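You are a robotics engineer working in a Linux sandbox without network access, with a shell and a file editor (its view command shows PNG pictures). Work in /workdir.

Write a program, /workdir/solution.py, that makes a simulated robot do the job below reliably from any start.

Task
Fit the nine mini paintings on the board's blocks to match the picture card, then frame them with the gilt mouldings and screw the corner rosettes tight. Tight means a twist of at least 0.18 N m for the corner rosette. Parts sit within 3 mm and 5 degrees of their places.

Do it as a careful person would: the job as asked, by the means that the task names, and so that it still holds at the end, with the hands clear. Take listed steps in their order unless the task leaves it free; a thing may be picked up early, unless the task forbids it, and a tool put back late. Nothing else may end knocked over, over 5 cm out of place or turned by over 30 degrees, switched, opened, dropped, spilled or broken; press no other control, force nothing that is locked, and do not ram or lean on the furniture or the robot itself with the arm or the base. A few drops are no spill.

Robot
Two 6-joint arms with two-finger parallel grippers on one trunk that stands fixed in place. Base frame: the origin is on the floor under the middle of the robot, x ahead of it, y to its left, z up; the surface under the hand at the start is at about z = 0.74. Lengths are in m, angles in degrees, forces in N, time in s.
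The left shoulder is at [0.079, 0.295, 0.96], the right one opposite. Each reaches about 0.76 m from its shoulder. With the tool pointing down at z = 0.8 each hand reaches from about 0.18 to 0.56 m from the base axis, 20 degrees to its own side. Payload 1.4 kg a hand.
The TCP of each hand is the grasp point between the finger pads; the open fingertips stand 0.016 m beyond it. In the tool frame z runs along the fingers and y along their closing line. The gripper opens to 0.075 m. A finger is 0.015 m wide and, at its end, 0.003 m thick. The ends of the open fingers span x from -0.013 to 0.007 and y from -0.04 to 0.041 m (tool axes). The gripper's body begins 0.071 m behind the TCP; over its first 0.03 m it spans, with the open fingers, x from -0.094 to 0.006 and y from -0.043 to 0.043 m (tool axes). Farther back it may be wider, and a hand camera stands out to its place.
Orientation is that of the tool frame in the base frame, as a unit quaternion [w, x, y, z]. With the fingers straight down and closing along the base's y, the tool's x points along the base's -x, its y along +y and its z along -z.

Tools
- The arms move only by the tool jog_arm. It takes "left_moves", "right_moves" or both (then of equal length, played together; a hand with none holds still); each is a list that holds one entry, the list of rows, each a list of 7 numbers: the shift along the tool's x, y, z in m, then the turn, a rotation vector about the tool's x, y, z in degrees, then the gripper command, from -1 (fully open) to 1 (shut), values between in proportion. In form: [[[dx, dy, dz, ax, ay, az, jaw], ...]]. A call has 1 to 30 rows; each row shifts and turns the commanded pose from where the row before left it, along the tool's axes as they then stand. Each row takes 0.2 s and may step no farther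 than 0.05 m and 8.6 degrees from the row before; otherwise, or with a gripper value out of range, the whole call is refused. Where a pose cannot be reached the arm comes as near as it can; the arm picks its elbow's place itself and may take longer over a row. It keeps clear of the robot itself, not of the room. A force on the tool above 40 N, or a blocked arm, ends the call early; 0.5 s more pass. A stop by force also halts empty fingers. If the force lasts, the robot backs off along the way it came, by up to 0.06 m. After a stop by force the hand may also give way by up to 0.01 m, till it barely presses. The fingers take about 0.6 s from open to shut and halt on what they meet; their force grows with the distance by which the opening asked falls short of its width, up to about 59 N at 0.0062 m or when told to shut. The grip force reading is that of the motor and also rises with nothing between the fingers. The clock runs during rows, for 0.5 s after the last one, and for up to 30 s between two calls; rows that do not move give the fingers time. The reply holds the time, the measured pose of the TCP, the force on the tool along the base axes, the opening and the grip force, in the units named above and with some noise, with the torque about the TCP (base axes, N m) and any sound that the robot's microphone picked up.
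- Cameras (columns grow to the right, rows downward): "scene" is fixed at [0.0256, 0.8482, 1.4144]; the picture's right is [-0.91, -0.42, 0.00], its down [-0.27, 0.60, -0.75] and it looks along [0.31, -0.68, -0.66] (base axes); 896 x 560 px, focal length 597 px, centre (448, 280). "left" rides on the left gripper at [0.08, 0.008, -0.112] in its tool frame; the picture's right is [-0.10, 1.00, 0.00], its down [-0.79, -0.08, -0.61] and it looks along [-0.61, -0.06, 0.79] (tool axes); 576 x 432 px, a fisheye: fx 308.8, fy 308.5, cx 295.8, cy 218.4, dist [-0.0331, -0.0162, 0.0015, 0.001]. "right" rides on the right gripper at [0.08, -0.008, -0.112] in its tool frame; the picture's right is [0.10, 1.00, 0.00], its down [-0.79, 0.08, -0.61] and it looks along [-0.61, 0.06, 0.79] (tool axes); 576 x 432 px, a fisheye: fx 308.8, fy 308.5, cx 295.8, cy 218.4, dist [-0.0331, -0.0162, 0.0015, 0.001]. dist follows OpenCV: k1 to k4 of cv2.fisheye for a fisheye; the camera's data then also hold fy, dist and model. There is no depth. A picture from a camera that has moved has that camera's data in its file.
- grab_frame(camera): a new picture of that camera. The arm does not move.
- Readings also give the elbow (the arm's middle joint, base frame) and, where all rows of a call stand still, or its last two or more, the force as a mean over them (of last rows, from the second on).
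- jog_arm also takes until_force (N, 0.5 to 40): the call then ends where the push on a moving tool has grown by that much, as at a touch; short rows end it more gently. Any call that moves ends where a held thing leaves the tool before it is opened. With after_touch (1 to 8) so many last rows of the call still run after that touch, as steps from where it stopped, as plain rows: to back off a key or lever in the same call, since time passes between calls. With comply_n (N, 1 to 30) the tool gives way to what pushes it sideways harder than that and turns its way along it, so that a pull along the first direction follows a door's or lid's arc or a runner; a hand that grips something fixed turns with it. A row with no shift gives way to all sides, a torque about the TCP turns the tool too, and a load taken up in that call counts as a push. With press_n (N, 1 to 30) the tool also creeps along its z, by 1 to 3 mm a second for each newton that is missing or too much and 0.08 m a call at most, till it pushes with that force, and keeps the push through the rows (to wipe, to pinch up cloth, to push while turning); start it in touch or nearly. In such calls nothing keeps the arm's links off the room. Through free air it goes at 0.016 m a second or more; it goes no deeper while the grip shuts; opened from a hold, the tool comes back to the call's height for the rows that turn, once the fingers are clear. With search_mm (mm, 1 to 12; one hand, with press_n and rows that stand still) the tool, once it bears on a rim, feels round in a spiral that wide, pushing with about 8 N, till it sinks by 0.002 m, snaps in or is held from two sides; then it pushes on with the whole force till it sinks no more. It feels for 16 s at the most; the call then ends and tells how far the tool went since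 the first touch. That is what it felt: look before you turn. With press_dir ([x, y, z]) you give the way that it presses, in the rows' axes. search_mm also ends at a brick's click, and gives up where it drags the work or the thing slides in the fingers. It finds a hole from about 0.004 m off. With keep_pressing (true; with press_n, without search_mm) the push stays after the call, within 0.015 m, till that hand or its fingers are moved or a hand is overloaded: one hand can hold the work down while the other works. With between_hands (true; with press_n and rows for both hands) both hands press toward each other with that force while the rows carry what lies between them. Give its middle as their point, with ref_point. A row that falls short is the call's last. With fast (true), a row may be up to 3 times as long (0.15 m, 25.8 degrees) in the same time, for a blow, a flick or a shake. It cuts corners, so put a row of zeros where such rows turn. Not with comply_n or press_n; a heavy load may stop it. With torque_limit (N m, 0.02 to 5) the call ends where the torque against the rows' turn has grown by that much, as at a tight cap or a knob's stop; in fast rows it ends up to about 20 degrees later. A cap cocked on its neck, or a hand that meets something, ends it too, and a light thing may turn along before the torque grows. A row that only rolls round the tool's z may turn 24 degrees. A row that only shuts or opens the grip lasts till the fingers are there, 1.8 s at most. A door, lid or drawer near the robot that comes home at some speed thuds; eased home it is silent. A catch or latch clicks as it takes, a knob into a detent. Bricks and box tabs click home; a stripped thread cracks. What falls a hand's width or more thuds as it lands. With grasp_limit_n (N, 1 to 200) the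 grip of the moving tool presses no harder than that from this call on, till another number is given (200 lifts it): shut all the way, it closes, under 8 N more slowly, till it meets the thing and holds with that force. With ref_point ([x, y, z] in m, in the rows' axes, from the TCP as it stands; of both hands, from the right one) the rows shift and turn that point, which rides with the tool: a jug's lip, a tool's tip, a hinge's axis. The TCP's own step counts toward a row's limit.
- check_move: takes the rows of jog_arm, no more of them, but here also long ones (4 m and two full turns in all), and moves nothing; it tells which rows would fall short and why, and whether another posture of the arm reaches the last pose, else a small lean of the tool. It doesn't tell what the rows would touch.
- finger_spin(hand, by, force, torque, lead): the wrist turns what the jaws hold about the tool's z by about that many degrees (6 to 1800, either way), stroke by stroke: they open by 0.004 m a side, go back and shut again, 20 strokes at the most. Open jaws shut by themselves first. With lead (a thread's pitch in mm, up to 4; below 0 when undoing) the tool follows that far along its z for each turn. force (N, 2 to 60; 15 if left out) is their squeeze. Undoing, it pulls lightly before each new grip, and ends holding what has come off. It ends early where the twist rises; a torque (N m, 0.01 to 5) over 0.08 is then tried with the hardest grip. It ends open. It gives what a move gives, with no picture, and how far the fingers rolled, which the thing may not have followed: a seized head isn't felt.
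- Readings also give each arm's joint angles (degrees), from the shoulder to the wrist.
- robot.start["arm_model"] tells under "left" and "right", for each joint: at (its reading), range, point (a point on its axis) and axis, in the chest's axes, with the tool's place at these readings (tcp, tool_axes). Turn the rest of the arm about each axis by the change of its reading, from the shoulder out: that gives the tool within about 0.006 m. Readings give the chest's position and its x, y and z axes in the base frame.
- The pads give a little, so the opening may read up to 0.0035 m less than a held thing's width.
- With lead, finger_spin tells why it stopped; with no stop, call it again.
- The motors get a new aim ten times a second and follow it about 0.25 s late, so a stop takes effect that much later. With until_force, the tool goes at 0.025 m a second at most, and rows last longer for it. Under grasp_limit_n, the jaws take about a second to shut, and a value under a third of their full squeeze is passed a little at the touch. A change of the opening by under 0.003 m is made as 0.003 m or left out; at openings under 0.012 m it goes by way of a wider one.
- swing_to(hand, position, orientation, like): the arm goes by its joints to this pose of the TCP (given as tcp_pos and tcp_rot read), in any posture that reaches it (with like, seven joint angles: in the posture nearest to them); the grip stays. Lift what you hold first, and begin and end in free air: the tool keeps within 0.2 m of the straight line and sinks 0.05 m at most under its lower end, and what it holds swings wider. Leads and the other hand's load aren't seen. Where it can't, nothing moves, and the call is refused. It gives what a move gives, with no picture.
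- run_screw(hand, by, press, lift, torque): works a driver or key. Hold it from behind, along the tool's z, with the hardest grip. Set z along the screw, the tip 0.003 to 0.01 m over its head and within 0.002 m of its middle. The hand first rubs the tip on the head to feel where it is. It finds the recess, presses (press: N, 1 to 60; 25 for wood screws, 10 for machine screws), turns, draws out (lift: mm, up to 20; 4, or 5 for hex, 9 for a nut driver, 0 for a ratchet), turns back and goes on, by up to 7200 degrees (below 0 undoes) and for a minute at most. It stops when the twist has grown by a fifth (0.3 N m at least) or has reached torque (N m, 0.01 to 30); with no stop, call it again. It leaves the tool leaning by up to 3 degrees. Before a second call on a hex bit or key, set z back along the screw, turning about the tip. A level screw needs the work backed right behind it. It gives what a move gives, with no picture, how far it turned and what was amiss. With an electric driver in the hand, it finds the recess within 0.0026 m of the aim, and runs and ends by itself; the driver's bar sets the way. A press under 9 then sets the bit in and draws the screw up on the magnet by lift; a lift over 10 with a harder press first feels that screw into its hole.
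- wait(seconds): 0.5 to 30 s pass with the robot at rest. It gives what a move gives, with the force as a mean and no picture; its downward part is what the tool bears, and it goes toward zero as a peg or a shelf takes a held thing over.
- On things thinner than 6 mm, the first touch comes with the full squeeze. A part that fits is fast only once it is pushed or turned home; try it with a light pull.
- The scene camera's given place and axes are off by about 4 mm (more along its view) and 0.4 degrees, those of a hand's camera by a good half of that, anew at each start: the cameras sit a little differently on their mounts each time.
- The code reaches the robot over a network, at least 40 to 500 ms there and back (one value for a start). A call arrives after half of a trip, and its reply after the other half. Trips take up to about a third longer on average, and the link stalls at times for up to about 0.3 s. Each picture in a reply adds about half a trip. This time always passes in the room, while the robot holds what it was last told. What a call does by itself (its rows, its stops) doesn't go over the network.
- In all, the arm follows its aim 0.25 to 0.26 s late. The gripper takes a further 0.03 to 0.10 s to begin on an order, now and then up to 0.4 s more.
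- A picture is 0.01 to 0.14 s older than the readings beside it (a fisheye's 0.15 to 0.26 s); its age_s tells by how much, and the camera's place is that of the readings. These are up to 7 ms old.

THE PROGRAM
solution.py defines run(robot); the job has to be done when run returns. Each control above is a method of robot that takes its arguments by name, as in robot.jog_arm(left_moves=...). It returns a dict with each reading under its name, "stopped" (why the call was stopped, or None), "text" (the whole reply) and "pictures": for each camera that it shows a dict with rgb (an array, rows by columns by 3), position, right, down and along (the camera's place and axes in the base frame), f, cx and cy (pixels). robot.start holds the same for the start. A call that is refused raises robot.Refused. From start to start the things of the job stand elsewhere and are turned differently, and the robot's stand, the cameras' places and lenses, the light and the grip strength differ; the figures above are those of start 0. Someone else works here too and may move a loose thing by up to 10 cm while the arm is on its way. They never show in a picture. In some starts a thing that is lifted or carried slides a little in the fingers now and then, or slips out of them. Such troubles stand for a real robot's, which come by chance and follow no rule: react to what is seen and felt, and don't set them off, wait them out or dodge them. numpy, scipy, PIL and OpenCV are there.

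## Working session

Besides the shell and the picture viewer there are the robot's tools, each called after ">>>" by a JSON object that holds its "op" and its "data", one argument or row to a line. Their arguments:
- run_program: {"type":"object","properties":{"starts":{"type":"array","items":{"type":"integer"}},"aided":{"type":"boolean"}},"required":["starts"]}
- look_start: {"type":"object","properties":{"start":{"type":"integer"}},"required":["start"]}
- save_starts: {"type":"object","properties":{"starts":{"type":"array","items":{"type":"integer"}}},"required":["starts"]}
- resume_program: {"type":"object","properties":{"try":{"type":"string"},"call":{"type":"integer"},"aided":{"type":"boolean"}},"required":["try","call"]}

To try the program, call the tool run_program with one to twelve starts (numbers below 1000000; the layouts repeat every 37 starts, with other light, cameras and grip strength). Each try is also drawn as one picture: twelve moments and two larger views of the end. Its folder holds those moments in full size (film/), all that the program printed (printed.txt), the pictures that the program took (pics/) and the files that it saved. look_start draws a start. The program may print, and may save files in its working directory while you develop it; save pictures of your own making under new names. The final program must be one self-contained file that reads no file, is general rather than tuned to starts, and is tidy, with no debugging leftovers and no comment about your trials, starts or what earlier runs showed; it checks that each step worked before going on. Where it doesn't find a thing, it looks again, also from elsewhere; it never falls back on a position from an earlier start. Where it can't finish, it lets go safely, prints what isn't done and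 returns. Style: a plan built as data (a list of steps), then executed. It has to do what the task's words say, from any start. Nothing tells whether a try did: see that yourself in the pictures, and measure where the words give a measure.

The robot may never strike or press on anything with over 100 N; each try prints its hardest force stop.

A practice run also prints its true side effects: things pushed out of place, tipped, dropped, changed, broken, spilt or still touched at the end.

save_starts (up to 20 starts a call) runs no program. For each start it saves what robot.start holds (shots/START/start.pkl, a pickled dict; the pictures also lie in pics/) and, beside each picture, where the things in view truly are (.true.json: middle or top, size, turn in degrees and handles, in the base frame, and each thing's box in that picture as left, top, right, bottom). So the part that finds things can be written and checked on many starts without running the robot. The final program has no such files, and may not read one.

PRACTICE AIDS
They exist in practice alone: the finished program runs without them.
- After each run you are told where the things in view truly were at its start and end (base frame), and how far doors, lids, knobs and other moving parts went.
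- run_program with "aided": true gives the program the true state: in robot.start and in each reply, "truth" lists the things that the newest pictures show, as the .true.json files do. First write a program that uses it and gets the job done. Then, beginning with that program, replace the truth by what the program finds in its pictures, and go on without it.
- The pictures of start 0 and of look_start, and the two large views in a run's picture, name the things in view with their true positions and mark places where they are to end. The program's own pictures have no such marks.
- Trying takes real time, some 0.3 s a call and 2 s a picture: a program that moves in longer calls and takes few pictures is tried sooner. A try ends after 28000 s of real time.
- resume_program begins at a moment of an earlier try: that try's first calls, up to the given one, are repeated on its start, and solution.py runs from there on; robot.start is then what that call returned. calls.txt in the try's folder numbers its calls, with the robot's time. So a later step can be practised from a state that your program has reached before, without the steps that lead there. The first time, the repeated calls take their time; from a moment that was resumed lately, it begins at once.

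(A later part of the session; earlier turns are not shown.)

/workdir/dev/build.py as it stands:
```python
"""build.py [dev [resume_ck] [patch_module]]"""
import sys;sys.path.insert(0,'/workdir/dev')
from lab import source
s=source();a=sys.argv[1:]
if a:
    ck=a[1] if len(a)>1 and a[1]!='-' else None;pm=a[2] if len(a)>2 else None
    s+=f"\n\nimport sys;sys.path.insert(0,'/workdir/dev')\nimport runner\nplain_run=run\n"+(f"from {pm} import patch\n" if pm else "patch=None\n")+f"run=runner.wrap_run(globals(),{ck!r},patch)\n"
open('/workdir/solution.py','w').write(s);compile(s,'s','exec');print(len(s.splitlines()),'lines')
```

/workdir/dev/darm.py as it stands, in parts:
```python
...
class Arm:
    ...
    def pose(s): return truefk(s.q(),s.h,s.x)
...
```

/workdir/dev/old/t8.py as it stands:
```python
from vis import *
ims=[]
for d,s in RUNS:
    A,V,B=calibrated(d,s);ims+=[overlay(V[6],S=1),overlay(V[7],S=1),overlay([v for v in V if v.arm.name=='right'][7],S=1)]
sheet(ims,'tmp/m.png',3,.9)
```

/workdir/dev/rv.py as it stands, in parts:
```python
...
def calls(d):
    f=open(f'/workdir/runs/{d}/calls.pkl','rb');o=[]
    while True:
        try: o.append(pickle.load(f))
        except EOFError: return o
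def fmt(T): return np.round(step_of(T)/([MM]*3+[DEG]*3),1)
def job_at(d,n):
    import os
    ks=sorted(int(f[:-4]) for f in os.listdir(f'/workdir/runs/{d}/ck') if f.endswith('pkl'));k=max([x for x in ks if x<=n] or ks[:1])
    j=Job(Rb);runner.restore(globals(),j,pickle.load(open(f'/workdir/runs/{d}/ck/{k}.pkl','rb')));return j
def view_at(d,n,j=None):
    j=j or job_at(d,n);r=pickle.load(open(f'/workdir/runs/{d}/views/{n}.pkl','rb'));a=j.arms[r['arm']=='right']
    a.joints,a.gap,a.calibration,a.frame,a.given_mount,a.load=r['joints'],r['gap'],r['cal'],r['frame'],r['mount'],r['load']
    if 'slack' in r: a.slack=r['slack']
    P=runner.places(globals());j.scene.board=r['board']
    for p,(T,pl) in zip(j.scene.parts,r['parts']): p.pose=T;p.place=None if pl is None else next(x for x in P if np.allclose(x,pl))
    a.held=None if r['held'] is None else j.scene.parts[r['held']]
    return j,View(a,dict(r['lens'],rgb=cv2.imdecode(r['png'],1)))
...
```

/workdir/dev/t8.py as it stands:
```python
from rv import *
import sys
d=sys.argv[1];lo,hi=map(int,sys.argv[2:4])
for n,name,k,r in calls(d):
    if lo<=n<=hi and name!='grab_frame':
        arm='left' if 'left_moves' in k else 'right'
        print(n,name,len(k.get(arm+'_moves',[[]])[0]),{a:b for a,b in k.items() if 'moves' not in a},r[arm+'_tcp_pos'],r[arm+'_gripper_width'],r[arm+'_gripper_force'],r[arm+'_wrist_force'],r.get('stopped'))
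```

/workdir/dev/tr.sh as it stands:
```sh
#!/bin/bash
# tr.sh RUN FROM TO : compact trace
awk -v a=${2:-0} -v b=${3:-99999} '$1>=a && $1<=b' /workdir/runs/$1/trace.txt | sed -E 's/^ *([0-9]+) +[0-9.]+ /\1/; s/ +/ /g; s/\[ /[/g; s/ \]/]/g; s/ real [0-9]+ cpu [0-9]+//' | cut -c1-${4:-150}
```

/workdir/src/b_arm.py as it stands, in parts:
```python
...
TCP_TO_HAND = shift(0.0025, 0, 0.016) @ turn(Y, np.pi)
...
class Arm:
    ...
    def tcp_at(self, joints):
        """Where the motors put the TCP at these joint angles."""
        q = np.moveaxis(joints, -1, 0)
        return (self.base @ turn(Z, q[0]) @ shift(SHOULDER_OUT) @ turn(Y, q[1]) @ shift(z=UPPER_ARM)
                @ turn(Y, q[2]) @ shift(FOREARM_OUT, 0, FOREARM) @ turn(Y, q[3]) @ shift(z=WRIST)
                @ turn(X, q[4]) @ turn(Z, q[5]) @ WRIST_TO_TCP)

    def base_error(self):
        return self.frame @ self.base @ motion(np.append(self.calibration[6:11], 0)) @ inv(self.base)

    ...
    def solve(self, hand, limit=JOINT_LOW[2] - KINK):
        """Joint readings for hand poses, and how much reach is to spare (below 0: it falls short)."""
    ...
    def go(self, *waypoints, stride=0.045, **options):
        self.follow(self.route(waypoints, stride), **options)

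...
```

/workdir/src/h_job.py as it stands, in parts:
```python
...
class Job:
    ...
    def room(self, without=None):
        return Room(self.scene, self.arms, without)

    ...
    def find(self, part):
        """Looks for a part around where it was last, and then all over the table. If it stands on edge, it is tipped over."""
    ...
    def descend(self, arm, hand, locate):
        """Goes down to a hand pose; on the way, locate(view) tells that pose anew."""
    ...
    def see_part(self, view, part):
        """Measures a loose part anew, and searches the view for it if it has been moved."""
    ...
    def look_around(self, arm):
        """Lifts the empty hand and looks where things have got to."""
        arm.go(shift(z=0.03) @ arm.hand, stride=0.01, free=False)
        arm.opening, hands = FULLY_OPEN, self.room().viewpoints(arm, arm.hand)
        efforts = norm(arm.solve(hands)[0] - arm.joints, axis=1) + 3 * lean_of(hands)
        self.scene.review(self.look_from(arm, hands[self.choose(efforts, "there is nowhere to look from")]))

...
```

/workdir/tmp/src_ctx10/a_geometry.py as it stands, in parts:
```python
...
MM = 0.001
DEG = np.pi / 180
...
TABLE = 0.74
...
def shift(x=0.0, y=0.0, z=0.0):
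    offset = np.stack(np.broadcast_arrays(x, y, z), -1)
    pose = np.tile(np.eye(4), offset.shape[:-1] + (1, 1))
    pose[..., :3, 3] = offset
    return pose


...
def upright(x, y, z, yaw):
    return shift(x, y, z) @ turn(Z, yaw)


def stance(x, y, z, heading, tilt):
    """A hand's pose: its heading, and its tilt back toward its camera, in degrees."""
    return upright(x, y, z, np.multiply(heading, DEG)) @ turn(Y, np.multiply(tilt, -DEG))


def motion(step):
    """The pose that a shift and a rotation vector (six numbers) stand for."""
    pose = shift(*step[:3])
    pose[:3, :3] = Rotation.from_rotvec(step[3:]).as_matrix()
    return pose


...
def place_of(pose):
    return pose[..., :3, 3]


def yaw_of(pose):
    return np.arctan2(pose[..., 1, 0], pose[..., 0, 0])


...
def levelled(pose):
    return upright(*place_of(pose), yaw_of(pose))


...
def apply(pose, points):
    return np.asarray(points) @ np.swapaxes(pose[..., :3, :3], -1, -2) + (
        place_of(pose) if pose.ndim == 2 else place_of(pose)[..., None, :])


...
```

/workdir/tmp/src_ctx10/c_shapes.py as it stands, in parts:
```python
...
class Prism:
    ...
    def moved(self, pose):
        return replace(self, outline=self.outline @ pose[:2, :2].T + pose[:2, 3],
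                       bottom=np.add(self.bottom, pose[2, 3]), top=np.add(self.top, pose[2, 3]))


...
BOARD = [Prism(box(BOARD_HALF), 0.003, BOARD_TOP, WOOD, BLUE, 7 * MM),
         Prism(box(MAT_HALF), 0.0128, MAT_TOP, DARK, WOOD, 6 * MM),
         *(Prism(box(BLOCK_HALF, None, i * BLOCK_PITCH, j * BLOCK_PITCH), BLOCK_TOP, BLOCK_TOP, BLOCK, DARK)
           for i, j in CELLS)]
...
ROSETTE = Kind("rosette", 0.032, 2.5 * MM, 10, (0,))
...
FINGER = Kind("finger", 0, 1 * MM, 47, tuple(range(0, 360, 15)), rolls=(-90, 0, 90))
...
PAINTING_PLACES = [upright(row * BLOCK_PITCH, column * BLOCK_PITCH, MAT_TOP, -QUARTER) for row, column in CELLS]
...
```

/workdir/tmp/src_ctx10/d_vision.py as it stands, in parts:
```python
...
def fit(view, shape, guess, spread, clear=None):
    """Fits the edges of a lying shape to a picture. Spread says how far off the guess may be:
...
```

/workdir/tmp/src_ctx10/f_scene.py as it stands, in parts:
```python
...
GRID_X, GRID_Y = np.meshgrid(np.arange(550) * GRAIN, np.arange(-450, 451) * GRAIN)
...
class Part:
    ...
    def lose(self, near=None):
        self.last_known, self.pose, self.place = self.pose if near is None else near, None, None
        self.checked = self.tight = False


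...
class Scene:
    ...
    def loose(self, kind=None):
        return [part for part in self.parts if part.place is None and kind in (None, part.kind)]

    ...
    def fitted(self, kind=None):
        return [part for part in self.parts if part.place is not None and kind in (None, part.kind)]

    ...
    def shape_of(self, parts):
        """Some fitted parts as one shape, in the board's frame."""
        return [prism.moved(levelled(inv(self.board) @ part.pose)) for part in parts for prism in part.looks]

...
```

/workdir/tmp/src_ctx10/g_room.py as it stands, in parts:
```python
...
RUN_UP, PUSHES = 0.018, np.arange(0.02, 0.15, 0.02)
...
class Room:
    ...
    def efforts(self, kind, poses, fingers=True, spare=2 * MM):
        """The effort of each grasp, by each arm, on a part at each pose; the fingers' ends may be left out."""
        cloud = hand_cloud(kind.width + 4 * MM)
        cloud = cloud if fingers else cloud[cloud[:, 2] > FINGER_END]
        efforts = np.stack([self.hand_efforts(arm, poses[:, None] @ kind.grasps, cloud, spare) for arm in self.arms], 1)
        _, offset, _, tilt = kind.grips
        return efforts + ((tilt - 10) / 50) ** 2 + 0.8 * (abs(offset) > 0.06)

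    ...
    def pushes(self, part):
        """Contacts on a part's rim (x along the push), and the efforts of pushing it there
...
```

```bash
cd /workdir; dev/tr.sh 041_start2008 0 70 330 | grep get_to; dev/tr.sh 041_start2008 168 215 170; cd dev; python t8.py 041_start2008 172 212 | cut -c1-130
```

```text
35 get_to_know left (0.489 -0.049 0.740 h-12 t0) True [0.2 0.5 0.5 7.4 1.5 -1.1 35.4 3.4 -2.3 0.7 -0.3 0.2 -1.7 2. -0. -0. 0.]
68 get_to_know right (0.490 -0.045 0.740 h-11 t0) True [-0.2 0.5 0.3 -0.8 -0.9 2.6 -2.1 -3. 2.6 -0.3 -0.6 2. 1.4 -3.1 -0.1 0. 0.2]
168 see_work [0.5 0.5 14.5 0.1 -0.2 -0.2] B [409.9 -3.2 -0.6] n324 s0.92 F [-1.5 0.2 -0.8] L [-2. -1.8] p10.3 s1.00
168 steer
170 see_work [-0.7 -0.2 2. 0.1 0. 0.1] B [410.1 -3.5 -0.6] n317 s0.90 F [-1.1 0.4 0.] L [-1.7 -2.1] p10.2 s1.00
176 sits True [-0.2 0.5 0.8 -0.3 -0.2 -0.1] n123 s0.98 B [410.8 -4.5 741. -0.6]
176 ===== fit painting 3
176 take left painting 2 from (0.692 0.037 0.745 h6 t47) to (0.398 -0.182 0.744 h-4 t47) stage e4.4
179 sight painting OK [-9.9 9. -0.1 0.3 0.3 -0.1] n106 s0.85
181 ! jog_arm [('stopped', 'stopped in row 1 (left hand): the arm was blocked (hand on something outside); the commanded pose is now the measured one')]
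182 SETBACK Setback('stopped in row 1 (left hand): the arm was blocked (hand on something outside); the commanded pose is now the measured one')
182 ===== recover
184 ! jog_arm [('stopped', 'stopped in row 2 (left hand): the arm was blocked; the commanded pose is now the measured one')]
186 ! jog_arm [('stopped', 'stopped in row 2 (left hand): the arm was blocked (hand on something outside); the commanded pose is now the measured one')]
187 SETBACK Setback('stopped in row 2 (left hand): the arm was blocked (hand on something outside); the commanded pose is now the measured one')
187 ===== recover
193 ===== fit painting 4
193 take left painting 3 from (0.724 0.281 0.743 h-41 t47) to (0.597 0.323 0.744 h-11 t47) stage e3.1
196 sight painting FAIL [-12.1 10.3 3.1 -1. -0.2 -0.8] n78 s0.62
202 sight painting OK [7.4 7.7 -1.5 0.2 0. 0.1] n94 s0.87
203 ! jog_arm [('stopped', 'stopped in row 2 (left hand): the force on the tool passed its limit at 40 N (the readings are from after the stop); the commanded pose is now
204 SETBACK Setback('stopped in row 2 (left hand): the force on the tool passed its limit at 40 N (the readings are from after the stop); the commanded pose is now the me
204 ===== recover
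210 ===== fit painting 5
210 take left painting 4 from (0.350 0.462 0.745 h-86 t0) to (0.411 -0.005 0.760 h-1 t0) final e0.6
211 ! jog_arm [('stopped', 'stopped in row 15 (left hand): the arm was blocked; the commanded pose is now the measured one')]
212 SETBACK Setback('stopped in row 15 (left hand): the arm was blocked; the commanded pose is now the measured one')
212 ===== recover
172 jog_arm 2 {} [0.4691, -0.0331, 0.7893] 0.0571 0.0 [-0.8, 1.3, 0.7] None
173 jog_arm 3 {} [0.4719, -0.0347, 0.8071] 0.0571 0.1 [1.8, -2.0, 0.5] None
174 jog_arm 5 {} [0.4725, -0.0341, 0.8414] 0.0571 0.0 [-0.1, -0.1, -1.0] None
175 wait 0 {'seconds': 1} [0.2015, -0.4702, 0.9954] 0.0365 0.0 [1.2, 0.9, -0.2] None
177 jog_arm 12 {'fast': True} [0.6698, 0.0159, 0.8374] 0.0641 0.1 [-2.7, 2.1, 0.1] None
178 wait 0 {'seconds': 1} [0.2015, -0.4702, 0.9954] 0.0365 0.0 [-0.2, 1.0, -0.2] None
180 jog_arm 4 {} [0.6944, 0.0011, 0.8498] 0.0641 0.5 [-19.8, 11.8, 11.1] None
181 jog_arm 2 {} [0.7004, 0.0027, 0.8546] 0.0641 0.1 [-5.0, 2.7, -0.9] stopped in row 1 (left hand): the arm was blocked (hand on 
182 wait 0 {'seconds': 0.5} [0.2019, -0.4701, 0.9954] 0.0365 0.1 [0.0, 0.3, 0.8] None
183 wait 0 {'seconds': 0.5} [0.2019, -0.4701, 0.9954] 0.0365 0.1 [0.4, 0.3, 0.0] None
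184 jog_arm 2 {} [0.6975, 0.0033, 0.8662] 0.0641 0.1 [-1.8, 0.0, -0.6] stopped in row 2 (left hand): the arm was blocked; the comm
185 wait 0 {'seconds': 0.5} [0.2019, -0.4701, 0.9954] 0.0365 0.1 [-0.6, -0.4, 0.7] None
186 jog_arm 2 {} [0.6791, 0.0363, 0.8182] 0.0641 0.1 [1.4, -0.7, 0.0] stopped in row 2 (left hand): the arm was blocked (hand on s
187 wait 0 {'seconds': 0.5} [0.202, -0.4701, 0.9954] 0.0365 0.0 [-0.1, -0.1, 0.2] None
188 wait 0 {'seconds': 0.5} [0.202, -0.4701, 0.9954] 0.0365 0.0 [0.1, -0.3, -0.3] None
189 jog_arm 4 {} [0.6644, 0.0438, 0.8554] 0.0641 0.0 [-12.0, 6.2, -2.2] None
190 swing_to 0 {'hand': 'left', 'position': [0.6636874417742369, 0.041300134078339074, 0.8576681424944069], 'orientation': [0.4232
191 wait 0 {'seconds': 0.5} [0.202, -0.4701, 0.9954] 0.0365 0.1 [0.0, 0.2, -0.2] None
192 jog_arm 2 {} [0.202, -0.4701, 0.9954] 0.0365 0.0 [0.1, -0.8, -0.5] None
193 swing_to 0 {'hand': 'right', 'position': [0.20292318696849557, -0.4691815375018443, 0.9968188256521827], 'orientation': [-0.00
194 jog_arm 10 {'fast': True} [0.7096, 0.2831, 0.8176] 0.0641 0.0 [-2.3, -0.9, 0.6] None
195 wait 0 {'seconds': 1} [0.2024, -0.4698, 0.9957] 0.0365 0.0 [-0.3, -0.6, -0.1] None
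197 jog_arm 3 {} [0.7378, 0.2881, 0.826] 0.0641 0.0 [-3.3, 0.2, 2.1] None
198 jog_arm 2 {} [0.7278, 0.286, 0.8103] 0.0641 0.1 [-4.3, -0.7, -0.1] None
199 jog_arm 2 {} [0.7183, 0.2865, 0.7921] 0.0641 0.1 [-6.2, -1.6, 2.2] None
200 jog_arm 2 {} [0.7157, 0.2848, 0.791] 0.0641 0.1 [-14.9, -2.3, 4.5] None
201 wait 0 {'seconds': 1} [0.2025, -0.4697, 0.9957] 0.0365 0.1 [-0.1, -0.5, 0.1] None
203 jog_arm 2 {} [0.724, 0.2776, 0.7916] 0.0641 0.0 [0.7, -0.4, 0.4] stopped in row 2 (left hand): the force on the tool passed it
204 wait 0 {'seconds': 0.5} [0.2023, -0.4699, 0.9957] 0.0365 0.0 [-0.5, -0.8, 1.1] None
205 wait 0 {'seconds': 0.5} [0.2023, -0.4699, 0.9957] 0.0365 0.0 [0.1, -0.3, 0.0] None
206 jog_arm 5 {} [0.7123, 0.2828, 0.8391] 0.0641 0.1 [-5.6, -0.7, -1.3] None
207 swing_to 0 {'hand': 'left', 'position': [0.7085534050074586, 0.28446215653714146, 0.8244850875297242], 'orientation': [0.40374
208 wait 0 {'seconds': 0.5} [0.2023, -0.4699, 0.9957] 0.0365 0.1 [0.0, -0.1, 0.3] None
209 jog_arm 2 {} [0.2023, -0.4699, 0.9957] 0.0365 0.0 [0.0, 0.1, -0.3] None
210 swing_to 0 {'hand': 'right', 'position': [0.20293133558325127, -0.4691899457528171, 0.9971358729150979], 'orientation': [-0.00
211 jog_arm 15 {} [0.3559, 0.4754, 0.8173] 0.0641 0.0 [-0.1, 0.3, 0.0] stopped in row 15 (left hand): the arm was blocked; the com
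212 wait 0 {'seconds': 0.5} [0.2023, -0.4697, 0.9958] 0.0365 0.0 [0.3, -0.3, -0.3] None
```

```bash
cd /workdir; dev/tr.sh 041_start17 495 510 170; cd dev; ls ../runs/041_start17/views | sort -n | awk '$1+0>=495 && $1+0<=510' | tr '\n' ' '; cat > t15.py <<'EOF'
from rv import *
import sys
d=sys.argv[1];n=int(sys.argv[2]);j=job_at(d,n);S=j.scene
def desc(T): return '(%.3f %.3f h%.0f)'%(*T[:2,3],yaw_of(T)/DEG)
p=S.parts[int(sys.argv[3])];print(desc(p.pose));room=j.room(p)
print('card foot',[GRID_X[0,np.argmax(S.card_relief[450+k]>0)] for k in (-50,0,50,100)])
t=time.time();c,e=room.pushes(p);print(time.time()-t)
for k in np.argsort(e.min(0))[:14]:
    l=e[:,k].argmin();print(desc(c[k]),'%.2f'%PUSHES[l],e[:,k],room.efforts(FINGER,c[k]@shift(np.array([-RUN_UP,PUSHES[l]]))).sum(0).min().round(1))
EOF
python t15.py 041_start17 495 15;python t15.py 041_start17 561 15
```

```text
495 look_at right (0.396 -0.122 0.879 h90 t20) eye [-7. 146. 222.] n967 s0.87
495 gaps [2.8 2.2] n68 s1.00
495 ===== lay moulding 4
495 push moulding (0.635 0.045 0.737 h-91 t0) (0.621 -0.049 0.737 h19 t0) 0.06
497 sight moulding OK [-0.4 -5.5 0.2 0.4 0.3 0.] n92 s1.00
499 sight moulding OK [-0.5 -0.4 0.8 0.1 0. -0.2] n87 s0.91
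501 lower [0.3 -0.8 0.3 0.1 -0. -0.1] True
506 sight rosette OK [3. -0.9 -0.8 -0.2 -0.3 0.] n64 s1.00
506 push None
506 find moulding
495.pkl 497.pkl 499.pkl 506.pkl 509.pkl (0.635 0.045 h-91)
card foot [np.float64(0.662), np.float64(0.664), np.float64(0.666), np.float64(0.668)]
0.12340211868286133
(0.621 -0.049 h19) 0.06 [4.6 1.  0.8 1.1 1.5 2.2 3. ] 8.7
(0.621 -0.019 h19) 0.06 [4.6 1.1 0.9 1.3 1.9 2.7 3.9] inf
(0.621 -0.049 h-1) 0.04 [3.8 0.9 1.1 1.8 2.6 3.7 5.1] 5.9
(0.636 -0.074 h44) 0.06 [13.7  1.7  1.   1.2  1.6  2.3  3.3] 6.6
(0.621 -0.019 h-1) 0.04 [3.7 1.  1.3 2.1 3.2 4.6 7.2] 6.9
(0.636 -0.074 h64) 0.08 [13.7  4.1  1.5  1.   1.1  1.   1.2] 6.2
(0.625 0.131 h-21) 0.06 [4.4 1.4 1.1 1.2 1.6 2.3 3.7] 6.6
(0.635 0.158 h-46) 0.06 [14.3  2.   1.1  1.2  1.8  2.5  3.3] 5.8
(0.635 0.158 h-66) 0.12 [14.5  4.2  1.8  1.2  1.1  1.1  1.3] 6.2
(0.624 0.101 h-21) 0.06 [4.6 1.7 1.1 1.5 2.2 3.5 4.9] 6.2
(0.625 0.131 h-1) 0.06 [4.1 1.5 1.4 2.  3.6 4.8 8. ] inf
(0.624 0.101 h-1) 0.06 [ 4.2  1.8  1.5  2.4  4.2  6.5 21.6] inf
(0.621 -0.019 h-21) 0.04 [ 3.8  1.6  2.5  3.6  5.4  7.9 10.2] 6.0
(0.621 -0.049 h-21) 0.04 [4.  1.6 2.3 3.1 4.4 6.2 8.7] 5.8
(0.675 0.051 h-88)
card foot [np.float64(0.662), np.float64(0.664), np.float64(0.666), np.float64(0.668)]
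0.10080671310424805
(0.666 -0.044 h22) 0.08 [15.  10.1  3.9  2.6  3.2  4.   5. ] inf
(0.669 0.163 h-63) 0.14 [15.3 16.  16.5 16.4  9.9  4.5  3.1] inf
(0.669 0.163 h-43) 0.10 [15.2 15.8 16.4  8.7  3.4  4.1  5.2] inf
(0.665 -0.014 h22) 0.08 [15.1 15.5  8.   4.4  5.2  6.2 11.5] inf
(0.666 -0.044 h2) 0.08 [15.1  9.6  4.9  4.8  5.8  7.1 12.9] inf
(0.660 0.136 h-18) 0.10 [15.2 15.7 10.4  8.4  4.9  5.7  9.3] inf
(0.669 0.163 h-23) 0.10 [15.3 16.1 11.8  6.2  5.9  7.7 10.4] inf
(0.683 -0.068 h67) 0.10 [20.2 20.1 20.   8.4  7.4  7.5  7.6] inf
(0.683 -0.068 h47) 0.10 [20.2 20.3  9.6  8.1  8.   8.8  9.9] inf
(0.665 -0.014 h2) 0.06 [15.2  9.4  8.5  9.3 10.5 12.3 14.3] inf
(0.661 0.106 h-18) 0.08 [15.3 16.  16.7  9.   9.4 10.5 12.8] inf
(0.666 -0.044 h-18) 0.06 [15.4 10.6  9.2 10.  11.9 13.7 15.8] inf
(0.665 -0.014 h-18) 0.06 [15.6 10.3  9.5 10.9 12.7 14.8 27.5] inf
(0.660 0.136 h2) 0.08 [15.  15.5 10.9  9.8 10.5 12.5 16.1] inf
```

```bash
cd /workdir/dev; python rv.py 041_start17 497,499,506,509 2 1.1; python t8.py 041_start17 500 505 | cut -c1-120; python - <<'EOF'
from rv import *
for n,name,k,r in calls('041_start17'):
    if 495<=n<=512 and name=='grab_frame': print(n,[(t['centre'],t['yaw']) for t in r['truth'] if ('mould' in t['name'] and t['centre'][0]>.56) or 'card' in t['name']])
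EOF
```

```text
500 jog_arm 2 {} [0.589, -0.0535, 0.7957] 0.0 43.6 [-0.4, -1.3, 0.6] None
501 jog_arm 6 {} [0.5877, -0.0542, 0.7753] 0.0 43.5 [-0.2, 0.4, -0.2] None
502 jog_arm 21 {} [0.6569, -0.0288, 0.765] 0.0 44.1 [-2.4, -0.6, 0.8] None
503 jog_arm 5 {} [0.6569, -0.0279, 0.7918] 0.0 43.6 [-0.8, 0.2, 0.1] None
504 jog_arm 25 {'fast': True} [0.5891, -0.0205, 0.8837] 0.0749 0.2 [0.9, 0.2, 0.0] None
505 wait 0 {'seconds': 1} [0.5891, -0.0205, 0.8838] 0.0749 0.0 [0.9, 0.1, -0.8] None
495 [([0.626, 0.046, 0.747], 89.0)]
497 [([0.626, 0.046, 0.747], 89.0)]
499 [([0.626, 0.046, 0.747], 89.0)]
506 [([0.672, 0.052, 0.747], 92.0)]
509 [([0.672, 0.052, 0.747], 92.0)]
512 [([0.672, 0.052, 0.747], 92.0)]
```

View /workdir/tmp/a.png

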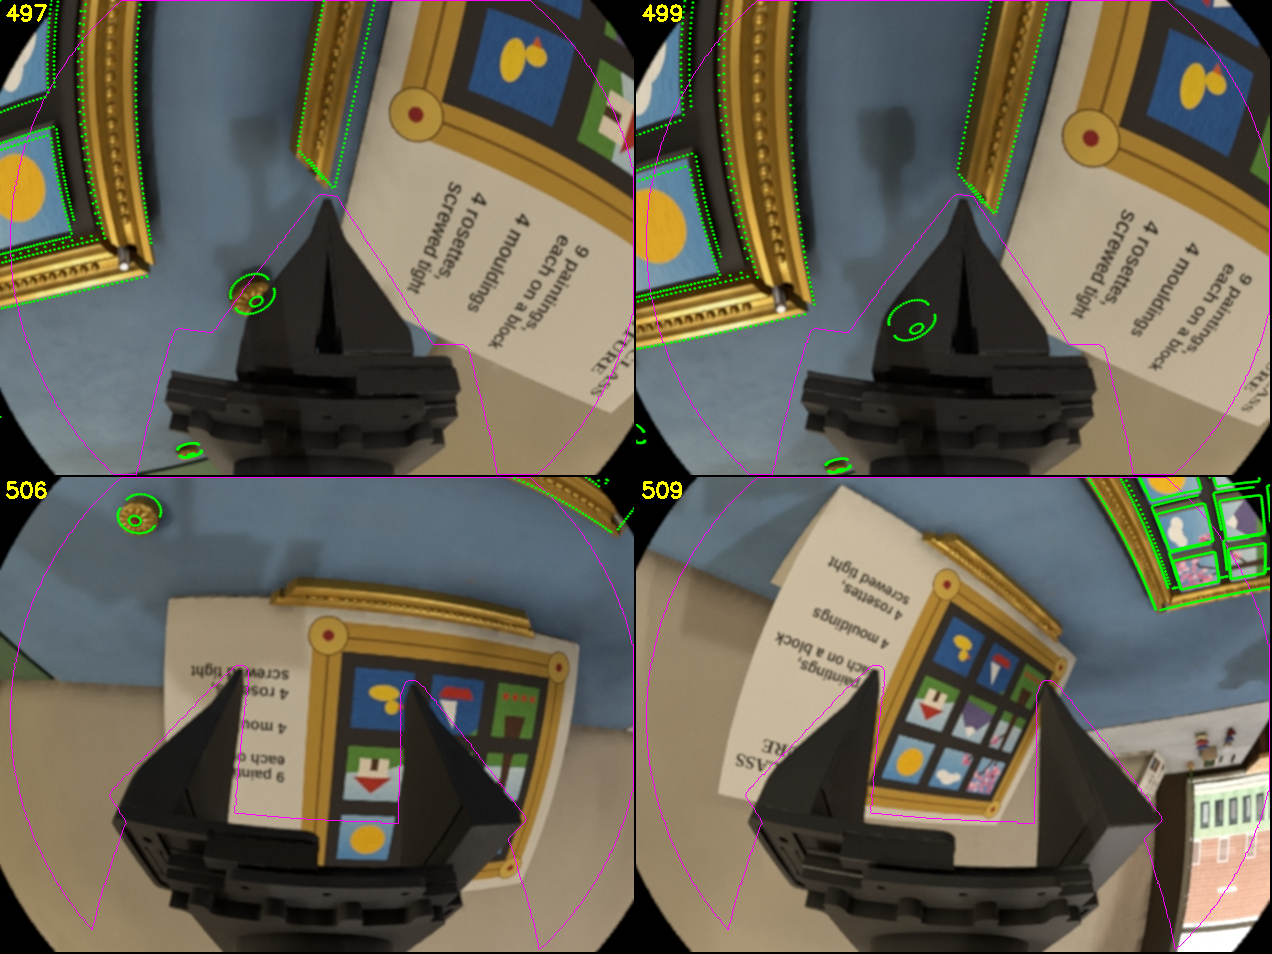

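```bash
cd /workdir; cat > dev/p_drag.py <<'EOF'
import os
def patch(G,job,R):
    globals().update({k:v for k,v in G.items() if not k.startswith('__') and k!='patch'});S=job.scene
    def tr(p):
        T=p.last_known if p.pose is None else p.pose
        t=min([t for t in R.truth if p.kind.name in t['name']],key=lambda t:np.hypot(*(T[:2,3]-t['centre'][:2])));return t['centre'],t['yaw']
    def drag(p,arm,off,heading,tilt,move,press,opening=0):
        def at_(): 
            c=apply(levelled(p.pose),np.array([off,0,.012]));return stance(*c,heading,tilt)
        def locate(v): job.see_part(v,p);return shift(z=.008)@at_()
        arm.opening=opening;job.descend(arm,shift(z=.008)@at_(),locate);log('before',tr(p))
        s=shift(z=-press*MM)@at_();arm.go(s,stride=4*MM,rest=2,free=False);log('pressed',fmt(inv(shift(*place_of(at_())))@arm.hand)[:3],arm.force)
        h0=arm.hand;arm.go(shift(*move)@s,stride=5*MM,rest=2,free=False);log('dragged',(place_of(arm.hand)-place_of(h0))/MM,arm.force)
        p.lose(shift(*move)@p.pose);job.look_around(arm);log('after',tr(p),p.pose is not None)
        if p.pose is None: job.find(p)
    def only(R):
        L,Rt=job.arms;m=S.parts[15]
        for f in (lambda:drag(m,L,-.07,-15,47,(-.05,0),7),lambda:drag(m,L,-.05,-15,40,(-.01,.05),12),
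                  lambda:drag(min(S.loose(ROSETTE),key=lambda p:np.hypot(p.pose[0,3]-.589,p.pose[1,3]+.164)),Rt,0,15,40,(-.03,-.04),7)):
            if not G['attempt'](job,'drag',f): G['attempt'](job,'recover',job.recover)
    G['plain_run']=only
EOF
python dev/build.py dev /workdir/runs/041_start17/ck/561.pkl p_drag
```

```text
2072 lines
```

>>> {"op": "resume_program", "data": {
  "try": "runs/041_start17",
  "call": 561,
  "aided": true
}}

```text
start 17: the program ran to its end; ended at 1028 s after 82 calls; force stops 0; side effects: none; picture: runs/042_start17/film.png
truly, at the start (base frame, m): mounting board middle [0.404, 0.089, 0.757], turned -82.0 degrees; mini painting middle [0.364, 0.453, 0.746], turned -60.0 degrees; mini painting middle [0.287, 0.275, 0.746], turned 2.0 degrees; mini painting middle [0.543, 0.517, 0.746], turned -165.0 degrees; mini painting middle [0.447, 0.585, 0.746], turned 136.0 degrees; mini painting middle [0.281, 0.52, 0.746], turned 4.0 degrees; mini painting middle [0.479, 0.366, 0.746], turned -1.0 degrees; mini painting middle [0.282, 0.378, 0.746], turned 13.0 degrees; mini painting middle [0.597, 0.257, 0.746], turned -95.0 degrees; mini painting middle [0.404, 0.298, 0.746], turned -163.0 degrees; gilt moulding middle [0.43, -0.09, 0.747], turned 0.0 degrees; gilt moulding middle [0.626, 0.046, 0.747], turned 89.0 degrees; gilt moulding middle [0.393, -0.189, 0.747], turned -180.0 degrees; gilt moulding middle [0.468, -0.3, 0.747], turned -1.0 degrees; corner rosette middle [0.363, -0.137, 0.746], turned 117.0 degrees; corner rosette middle [0.589, -0.164, 0.746], turned -120.0 degrees
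truly, at the end (base frame, m): mounting board middle [0.394, 0.023, 0.757], turned -90.0 degrees; mini painting middle [0.46, 0.089, 0.762], turned -90.0 degrees; mini painting middle [0.461, 0.024, 0.762], turned -90.0 degrees; mini painting middle [0.461, -0.043, 0.762], turned -90.0 degrees; mini painting middle [0.394, 0.089, 0.762], turned -90.0 degrees; mini painting middle [0.395, 0.024, 0.762], turned -90.0 degrees; mini painting middle [0.395, -0.043, 0.762], turned -89.0 degrees; mini painting middle [0.329, 0.023, 0.762], turned -90.0 degrees; mini painting middle [0.329, -0.044, 0.762], turned -90.0 degrees; gilt moulding middle [0.396, -0.095, 0.759], turned 0.0 degrees; gilt moulding middle [0.671, 0.071, 0.747], turned 92.0 degrees; gilt moulding middle [0.394, 0.138, 0.759], turned -179.0 degrees; gilt moulding middle [0.513, 0.025, 0.759], turned 91.0 degrees; corner rosette middle [0.363, -0.137, 0.746], turned 117.0 degrees; corner rosette middle [0.589, -0.164, 0.746], turned -120.0 degrees; corner rosette middle [0.287, -0.249, 0.746], turned -155.0 degrees
(job,'drag',f): G['attempt'](job,'recover',job.recover)
           ~~~~~~~~~~~~^^^^^^^^^^^^^^
  File "/workdir/dev/runner.py", line 97, in attempt
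    return oatt(j,name,act)
  File "solution.py", line 2043, in attempt
    action()
    ~~~~~~^^
  File "/workdir/dev/runner.py", line 95, in act
    try: action()
         ~~~~~~^^
  File "/workdir/dev/p_drag.py", line 19, in <lambda>
    lambda:drag(min(S.loose(ROSETTE),key=lambda p:np.hypot(p.pose[0,3]-.589,p.pose[1,3]+.164)),Rt,0,15,40,(-.03,-.04),7)):
                ~~~^^^^^^^^^^^^^^^^^^^^^^^^^^^^^^^^^^^^^^^^^^^^^^^^^^^^^^^^^^^^^^^^^^^^^^^^^^^
  File "/workdir/dev/p_drag.py", line 19, in <lambda>
    lambda:drag(min(S.loose(ROSETTE),key=lambda p:np.hypot(p.pose[0,3]-.589,p.pose[1,3]+.164)),Rt,0,15,40,(-.03,-.04),7)):
                                                           ~~~~~~^^^^^
TypeError: 'NoneType' object is not subscriptable
```

```bash
cd /workdir; dev/tr.sh 042_start17 0 9999 170 | grep -v "^[a-zA-Z ]" | head -30
```

```text
561 ===== drag
564 sight moulding OK [-1.5 1.1 5.4 1.1 -0.2 0.1] n168 s0.91
567 sight moulding OK [-0.1 -2.5 2.2 0.7 -0.4 -0.5] n157 s0.85
571 lower [2.6 0.2 2.2 0. -0. 0.1] True
574 before ([0.672, 0.052, 0.747], 92.0)
575 pressed [6.5 -2.5 3.3] [-0.5 0.3 1.8]
576 dragged [-56.4 2.7 -13.5] [1.7 -0.5 -0.4]
579 after ([0.672, 0.052, 0.747], 92.0) False
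579 find moulding
582 sight rosette OK [-1.3 -4.8 1.3 -0.2 -0.5 -0.] n64 s1.00
586 sight rosette FAIL [-0. 0. 0. -0. -0. 0.] n0 s0.00
588 sight rosette OK [2.9 4.9 -0.4 0. -0.2 0.] n60 s0.94
596 sight rosette OK [0.2 4. -0.2 0. -0.2 0.] n64 s1.00
598 sight rosette OK [-2.7 -2.3 -1. 0.2 -0.1 0.] n64 s1.00
598 sight rosette OK [4.3 -3.1 -0.7 -0.1 0. 0.] n64 s1.00
600 sight rosette OK [5.6 0.9 -1.3 0. 0.1 -0.] n64 s1.00
600 sight rosette OK [-2. 9.2 -0.9 -0.3 0.3 -0.] n61 s0.95
602 sight rosette OK [0.6 1.3 -0.8 -0.2 0.2 -0.] n63 s0.98
602 sight rosette OK [-1.4 -0.8 -0.7 -0. 0. 0.] n63 s0.98
602 sight rosette OK [3.7 1.3 -0.9 0.1 -0. -0.] n64 s1.00
604 sight rosette OK [-2.7 -0.5 -0.9 -0.1 -0.1 -0.] n60 s0.94
604 sight rosette OK [-5.2 -0.9 -0.8 0.1 -0.1 -0.] n64 s1.00
604 sight rosette OK [-7.8 -3.3 -1.2 -0.1 0.1 -0.] n64 s1.00
606 sight rosette OK [0.8 -5.6 -0.4 0.1 0.1 0.] n61 s0.95
606 sight rosette OK [7.8 -6.5 -1. 0.1 0.3 0.] n63 s0.98
608 sight rosette FAIL [4.3 -0.6 -0.5 0.1 0.1 -0.] n60 s0.94
610 sight rosette OK [3.4 -1.1 -1.2 0. 0.1 -0.] n64 s1.00
620 sight rosette FAIL [-0. 0. 0. 0. 0. 0.] n0 s0.00
622 ===== drag
625 sight moulding OK [-1.8 2.2 5.8 0.2 -0.2 -0.] n169 s0.91
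```

```bash
cd /workdir; dev/tr.sh 041_start2008 276 284 150; dev/tr.sh 041_start2008 1052 1068 150; dev/tr.sh 041_start2008 1712 1732 150; cd dev;  python - <<'EOF'
from rv import *
for n,name,k,r in calls('041_start2008'):
    if n in(206,207,211,212,1056,1057,1058,1059,1060) and name!='grab_frame': print(n,name,r['left_joint angles'],r['left_tcp_pos'],r['left_wrist_force'])
EOF
python rv.py 041_start2008 284,1068,1717,1732 2 1.0
```

```text
278 lower [-0.4 -0.1 0.7 -0. 0.1 0.1] True
279 grasp gap 0.049
282 see_load [-2.3 -3.5] p20.4 s1.00
284 SETBACK Setback('the board is not where it was')
284 ===== recover
1057 lower [1.7 1.6 -1. -0. -0.3 -0.1] True
1059 ! jog_arm [('stopped', 'stopped in row 8 (left hand): the arm was blocked; the commanded pose is now the measured one')]
1060 SETBACK Setback('stopped in row 8 (left hand): the arm was blocked; the commanded pose is now the measured one')
1060 ===== recover
1066 ===== check moulding 2
1068 SETBACK Setback('the board is not where it was')
1068 ===== recover
1712 look_at left (0.406 0.010 0.832 h-75 t20) eye [-122. -32. 172.] n1117 s0.96
1712 sits True [-0.1 -0.4 1.6 0.8 -0. 0.4] n148 s0.99 B [411. -0.4 739.8 -1.4]
1712 ===== check painting 6
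1715 look_at left (0.419 -0.064 0.830 h14 t5) eye [13. -79. 196.] n957 s0.93
1715 sits True [-0.1 -0.9 2.1 -0.5 -0.1 -0.3] n124 s0.99 B [414.1 -4.3 740.2 -1.1]
1715 ===== check painting 7
1717 SETBACK Setback('the board is not where it was')
1717 ===== recover
1723 ===== check painting 8
1725 look_at left (0.358 0.006 0.828 h30 t5) eye [39. -64. 195.] n1027 s0.88
1725 sits True [-0.6 0.3 -0.1 1.5 0.7 -0.] n124 s0.83 B [409.5 0.4 738.1 -1.3]
1725 ===== check painting 9
1727 look_at left (0.353 -0.058 0.831 h30 t5) eye [34. -68. 198.] n945 s0.87
1727 sits True [-0.5 0.1 0.6 0.8 0.1 -0.3] n130 s0.87 B [409.2 -0.3 738.3 -1.1]
1727 ===== check rosette 1
1730 look_at left (0.532 0.102 0.830 h-45 t5) eye [-68. 59. 185.] n859 s0.76
1730 sits True [-0.1 0.2 -7.7 -0. 0. 0.] n32 s1.00 B [423.5 -4.7 741.3 -1.3]
1730 ===== check rosette 2
1732 SETBACK Setback('the board is not where it was')
1732 ===== recover
206 jog_arm [-4.4, 70.4, 0.0, 37.3, 29.8, 57.0, -38.4] [0.7123, 0.2828, 0.8391] [-5.6, -0.7, -1.3]
207 swing_to [-4.4, 72.6, 0.0, 36.1, 31.1, 57.4, -38.4] [0.7079, 0.2828, 0.8204] [2.7, -1.1, -1.6]
211 jog_arm [-23.0, 18.0, 0.0, 124.6, 30.8, 91.5, -109.9] [0.3559, 0.4754, 0.8173] [-0.1, 0.3, 0.0]
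212 wait [-23.0, 18.0, 0.0, 124.4, 30.8, 91.5, -109.9] [0.3566, 0.4758, 0.818] [0.9, 0.3, -0.7]
1056 jog_arm [29.8, 69.0, 0.0, 42.1, 44.0, 64.7, -58.1] [0.5597, -0.0285, 0.7948] [-1.3, 1.1, 0.1]
1057 jog_arm [29.7, 69.8, 0.0, 41.8, 43.8, 64.5, -58.3] [0.5593, -0.0283, 0.7886] [-0.9, -0.5, 0.5]
1058 jog_arm [30.6, 63.7, 0.0, 53.0, 38.1, 64.7, -57.6] [0.5433, -0.0289, 0.7932] [1.6, -0.7, 0.7]
1059 jog_arm [29.5, 67.7, 0.0, 34.9, 54.3, 64.6, -58.8] [0.5552, -0.0229, 0.8352] [-1.8, 0.6, 0.0]
1060 wait [29.5, 67.7, 0.0, 34.9, 54.2, 64.6, -58.8] [0.5554, -0.023, 0.8357] [-0.5, 0.1, -0.3]
```

View /workdir/tmp/a.png

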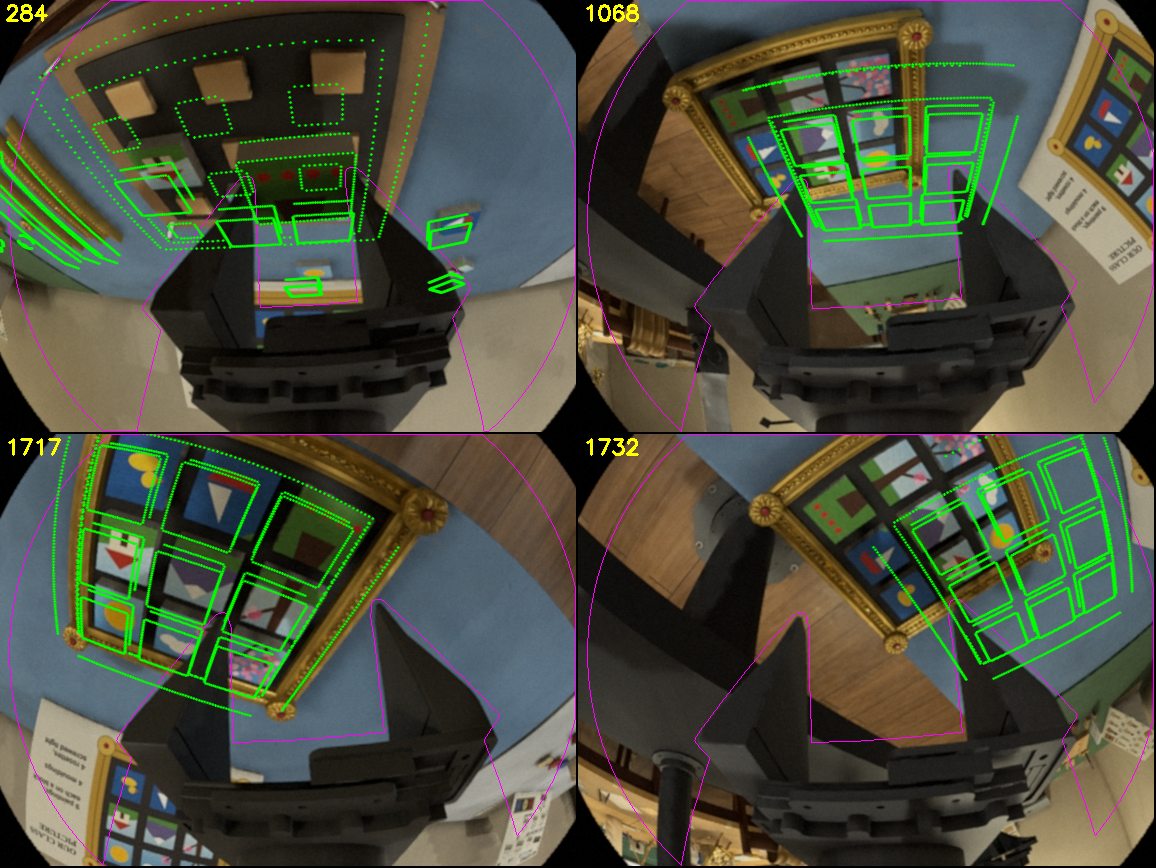

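```bash
cd /workdir/dev; python - <<'EOF'
from rv import *
d='041_start2008';C={n:(name,k,r) for n,name,k,r in calls(d)}
for n in (284,1068,1717,1730,1732,1725):
    j,v=view_at(d,n);name,k,r=C[n-1]
    nx=next(C[m] for m in range(n+1,n+5) if 'left_joint angles' in C[m][2])
    print(n,name,len(k.get('left_moves',[[]])[0]),k.get('fast'),'dt %.1f'%(r['clock']-C[n-2][2]['clock']),r['left_joint angles'],'view',np.round(v.joints/DEG,1),'age',v.lens.get('age_s'),'next',nx[0],nx[2]['left_joint angles'] if nx[0]=='wait' else '')
print(C[1067][2]['text'][:700])
EOF
```

```text
Traceback (most recent call last):
  File "<stdin>", line 6, in <module>
KeyError: 'clock'
```

```bash
cd /workdir/dev; python - <<'EOF'
from rv import *
d='041_start2008';C={n:(name,k,r) for n,name,k,r in calls(d)}
T={int(l.split()[0]):float(l.split()[1]) for l in open(f'/workdir/runs/{d}/calls.txt')}
for n in (284,1068,1717,1730,1732,1725):
    j,v=view_at(d,n);name,k,r=C[n-1]
    nx=next(C[m] for m in range(n+1,n+5) if 'left_joint angles' in C[m][2])
    print(n,name,len(k.get('left_moves',[[]])[0]),k.get('fast'),'dt %.1f'%(T[n-1]-T[n-2]),r['left_joint angles'],'view',np.round(v.joints/DEG,1),'age',v.lens.get('age_s'),'next',nx[0],nx[2]['left_joint angles'] if nx[0]=='wait' else '')
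    print('    before',[C[m][2].get('left_joint angles') for m in (n-3,n-2)])
EOF
```

```text
284 jog_arm 16 None dt 3.8 [46.5, 19.7, 0.0, 115.9, 19.7, 104.8, 43.2] view [-46.4  19.6 116.   19.7 -14.7 -43.2] age 0.189 next wait [46.5, 19.8, 0.0, 116.4, 19.8, 104.8, 43.2]
    before [[-17.2, 64.9, 0.0, 42.2, 58.7, 71.7, -73.4], None]
1068 jog_arm 10 None dt 2.7 [24.4, 17.9, 0.0, 99.4, 46.5, 72.3, -66.0] view [-24.5  18.   99.4  46.5  17.7  65.9] age 0.186 next wait [24.4, 17.9, 0.0, 99.4, 45.6, 72.3, -66.0]
    before [[29.6, 67.1, 0.0, 35.9, 56.5, 64.6, -58.8], [29.7, 67.0, 0.0, 35.9, 56.5, 64.6, -58.8]]
1717 jog_arm 9 None dt 2.9 [37.4, 24.7, 0.0, 101.6, 42.6, 95.2, 65.9] view [-37.5  24.7 101.9  42.6  -5.1 -65.9] age 0.18 next wait [37.3, 24.7, 0.0, 102.1, 42.6, 95.2, 66.0]
    before [[45.6, 59.8, 0.0, 42.2, 66.8, 94.8, 58.4], None]
1730 wait 0 None dt 1.6 [26.0, 61.8, 0.0, 38.9, 66.3, 89.0, -20.0] view [-26.2  61.7  39.   66.3   0.9  20. ] age 0.206 next jog_arm 
    before [None, [26.0, 61.8, 0.0, 39.4, 66.4, 89.0, -20.0]]
1732 jog_arm 11 True dt 3.7 [48.8, 7.1, 0.0, 112.0, 50.5, 86.0, -72.6] view [-48.8   7.1 112.   50.3   3.9  72.6] age 0.18 next wait [48.8, 7.1, 0.0, 112.1, 50.0, 86.0, -72.6]
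    before [[26.0, 61.8, 0.0, 38.9, 66.3, 89.0, -20.0], None]
1725 jog_arm 7 None dt 2.0 [44.6, 33.6, 0.0, 89.3, 47.5, 95.4, 72.9] view [-44.5  33.5  89.4  47.4  -5.4 -72.9] age 0.18 next jog_arm 
    before [[37.2, 24.8, 0.0, 102.3, 42.9, 94.8, 65.8], [37.2, 24.8, 0.0, 102.3, 42.9, 94.8, 65.8]]
```

```bash
cd /workdir/dev; python - <<'EOF'
from rv import *
d='041_start2008';C={n:(name,k,r) for n,name,k,r in calls(d)}
for n in (1068,1732,284):
    j,v=view_at(d,n);name,k,r=C[n-1];a=v.arm
    rows=np.array(k['left_moves'][0]);print(n,'rows mm',np.round(norm(rows[:,:3],axis=1)/MM),'deg',np.round(norm(rows[:,3:6],axis=1)))
    T=a.tcp_at(v.joints);Ts=[T]
    for row in rows[::-1]: Ts.append(Ts[-1]@inv(motion(np.r_[row[:3],row[3:6]*DEG])))
    qs=np.array([a.solve(a.base_error()@T@TCP_TO_HAND)[0]+a.calibration[:6] for T in Ts[::-1]]);print(np.round(qs/DEG).T)
    print([ (t['centre'],t['yaw']) for t in C[n][2]['truth'] if 'board' in t['name']],fmt(j.scene.board))
EOF
```

```text
1068 rows mm [43. 40. 41. 41. 21. 12.  6.  2.  0.  0.] deg [2. 2. 2. 2. 1. 1. 0. 0. 0. 0.]
[[-30. -29. -28. -27. -26. -25. -25. -25. -25. -25. -25.]
 [ 67.  53.  43.  34.  26.  22.  20.  18.  18.  18.  18.]
 [ 35.  57.  71.  83.  92.  96.  98.  99.  99.  99.  99.]
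 [ 58.  50.  47.  45.  45.  46.  46.  46.  47.  47.  47.]
 [ 26.  24.  23.  21.  19.  19.  18.  18.  18.  18.  18.]
 [ 59.  60.  61.  63.  64.  65.  66.  66.  66.  66.  66.]]
[([0.41, -0.001, 0.757], 90.0)] [418.1  -6.8 740.   -0.2  -0.   -0.2]
1732 rows mm [42. 39. 40. 40. 41. 22. 12.  6.  2.  0.  0.] deg [13. 13. 13. 13. 13.  6.  4.  2.  1.  0.  0.]
[[-26. -29. -32. -35. -39. -44. -46. -48. -48. -49. -49. -49.]
 [ 63.  48.  39.  30.  22.  14.  11.   9.   8.   7.   7.   7.]
 [ 37.  60.  75.  87.  97. 105. 109. 111. 112. 112. 112. 112.]
 [ 68.  58.  53.  50.  49.  49.  50.  50.  50.  50.  50.  50.]
 [  1.   2.   2.   3.   3.   4.   4.   4.   4.   4.   4.   4.]
 [ 20.  30.  39.  49.  57.  65.  69.  71.  72.  73.  73.  73.]]
[([0.41, 0.002, 0.757], 89.0)] [423.5  -4.7 741.3  -0.3   0.3  -1.3]
284 rows mm [45. 43. 44. 44. 45. 46. 46. 47. 47. 48. 24. 14.  7.  3.  0.  0.] deg [5. 5. 5. 5. 5. 5. 5. 5. 5. 5. 3. 2. 1. 0. 0. 0.]
[[ 17.  13.  10.   6.   1.  -4. -10. -17. -24. -32. -39. -43. -45. -46. -46. -46. -46.]
 [ 66.  53.  44.  37.  32.  27.  23.  19.  17.  16.  18.  19.  19.  20.  20.  20.  20.]
 [ 37.  63.  78.  90.  99. 107. 113. 117. 120. 121. 119. 117. 117. 116. 116. 116. 116.]
 [ 61.  46.  37.  29.  23.  18.  15.  13.  12.  14.  16.  18.  19.  19.  20.  20.  20.]
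 [ 20.  18.  17.  15.  12.   9.   5.   1.  -3.  -7. -11. -13. -14. -15. -15. -15. -15.]
 [ 73.  64.  55.  45.  36.  26.  15.   4.  -7. -19. -31. -37. -41. -42. -43. -43. -43.]]
[([0.409, -0.001, 0.757], 90.0)] [409.3  -3.7 741.   -0.2   0.4  -0.2]
```

```bash
cd /workdir/dev; python - <<'EOF'
from rv import *
d='041_start2008';C={n:(name,k,r) for n,name,k,r in calls(d)}
for n in (1068,1732,284,1717):
    j,v=view_at(d,n);name,k,r=C[n-1];a=v.arm;S=j.scene
    rows=np.array(k['left_moves'][0])
    T=a.tcp_at(v.joints);Ts=[T]
    for row in rows[::-1]: Ts.append(Ts[-1]@inv(motion(np.r_[row[:3],row[3:6]*DEG])))
    qs=np.array([a.solve(a.base_error()@T@TCP_TO_HAND)[0]+a.calibration[:6] for T in Ts[::-1]])
    B=upright(.41,-.001,TABLE,-.5*DEG);S.board=B;shape=BOARD+S.shape_of(S.fitted()) if n==284 else [p.moved(levelled(P)) for q,P in zip(S.paintings,PAINTING_PLACES) for p in q.shape]
    q0=v.joints.copy();best=[]
    rng=np.random.default_rng(0)
    cands=[('path %.1f'%s,np.array([np.interp(s,np.arange(len(qs)),qs[:,i]) for i in range(6)])) for s in np.arange(0,len(qs)-3,.34)]+[('j%d %+d'%(i,dq),q0+np.eye(6)[i]*dq*DEG) for i in (1,2,3) for dq in range(-24,25,2)]
    for nm,q in cands:
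        v.joints=q;f=fit(v,shape,B,(6*MM,6*MM,2*DEG,2*DEG));best.append((f.count,round(f.support,2),nm,fmt(inv(B)@f.pose)))
    print(n,*sorted(best,key=lambda b:-b[0])[:2])
EOF
```

```text
1068 (1097, np.float64(0.88), 'j2 -12', array([ 18.2, -11.9,  10.2,  -1. ,  -1.8,  -0.1])) (1097, np.float64(0.88), 'j2 -10', array([ 3.5, -5.3, -1. , -0.2, -0. , -0. ]))
1732 (1092, np.float64(0.85), 'j2 -12', array([  5.7, -13.9,  11.9,  -1.4,  -0.9,  -0.9])) (1089, np.float64(0.85), 'j2 -10', array([-5.3, -1.5, -1.6,  0. ,  0.5, -0.9]))
284 (430, np.float64(0.64), 'j3 -4', array([ 0.4, -5.9, -5.3, -1.2, -1.1, -0.1])) (428, np.float64(0.63), 'j1 -4', array([-5.7, -0.1, 15.6, -1.2, -1.1, -0.1]))
1717 (1052, np.float64(0.91), 'path 4.1', array([-2.4, -9.2, -5.1,  0.6,  1.4, -2.5])) (1052, np.float64(0.91), 'path 4.4', array([-3.5, -5.5, -5.2,  0.6,  1.4, -2.1]))
```

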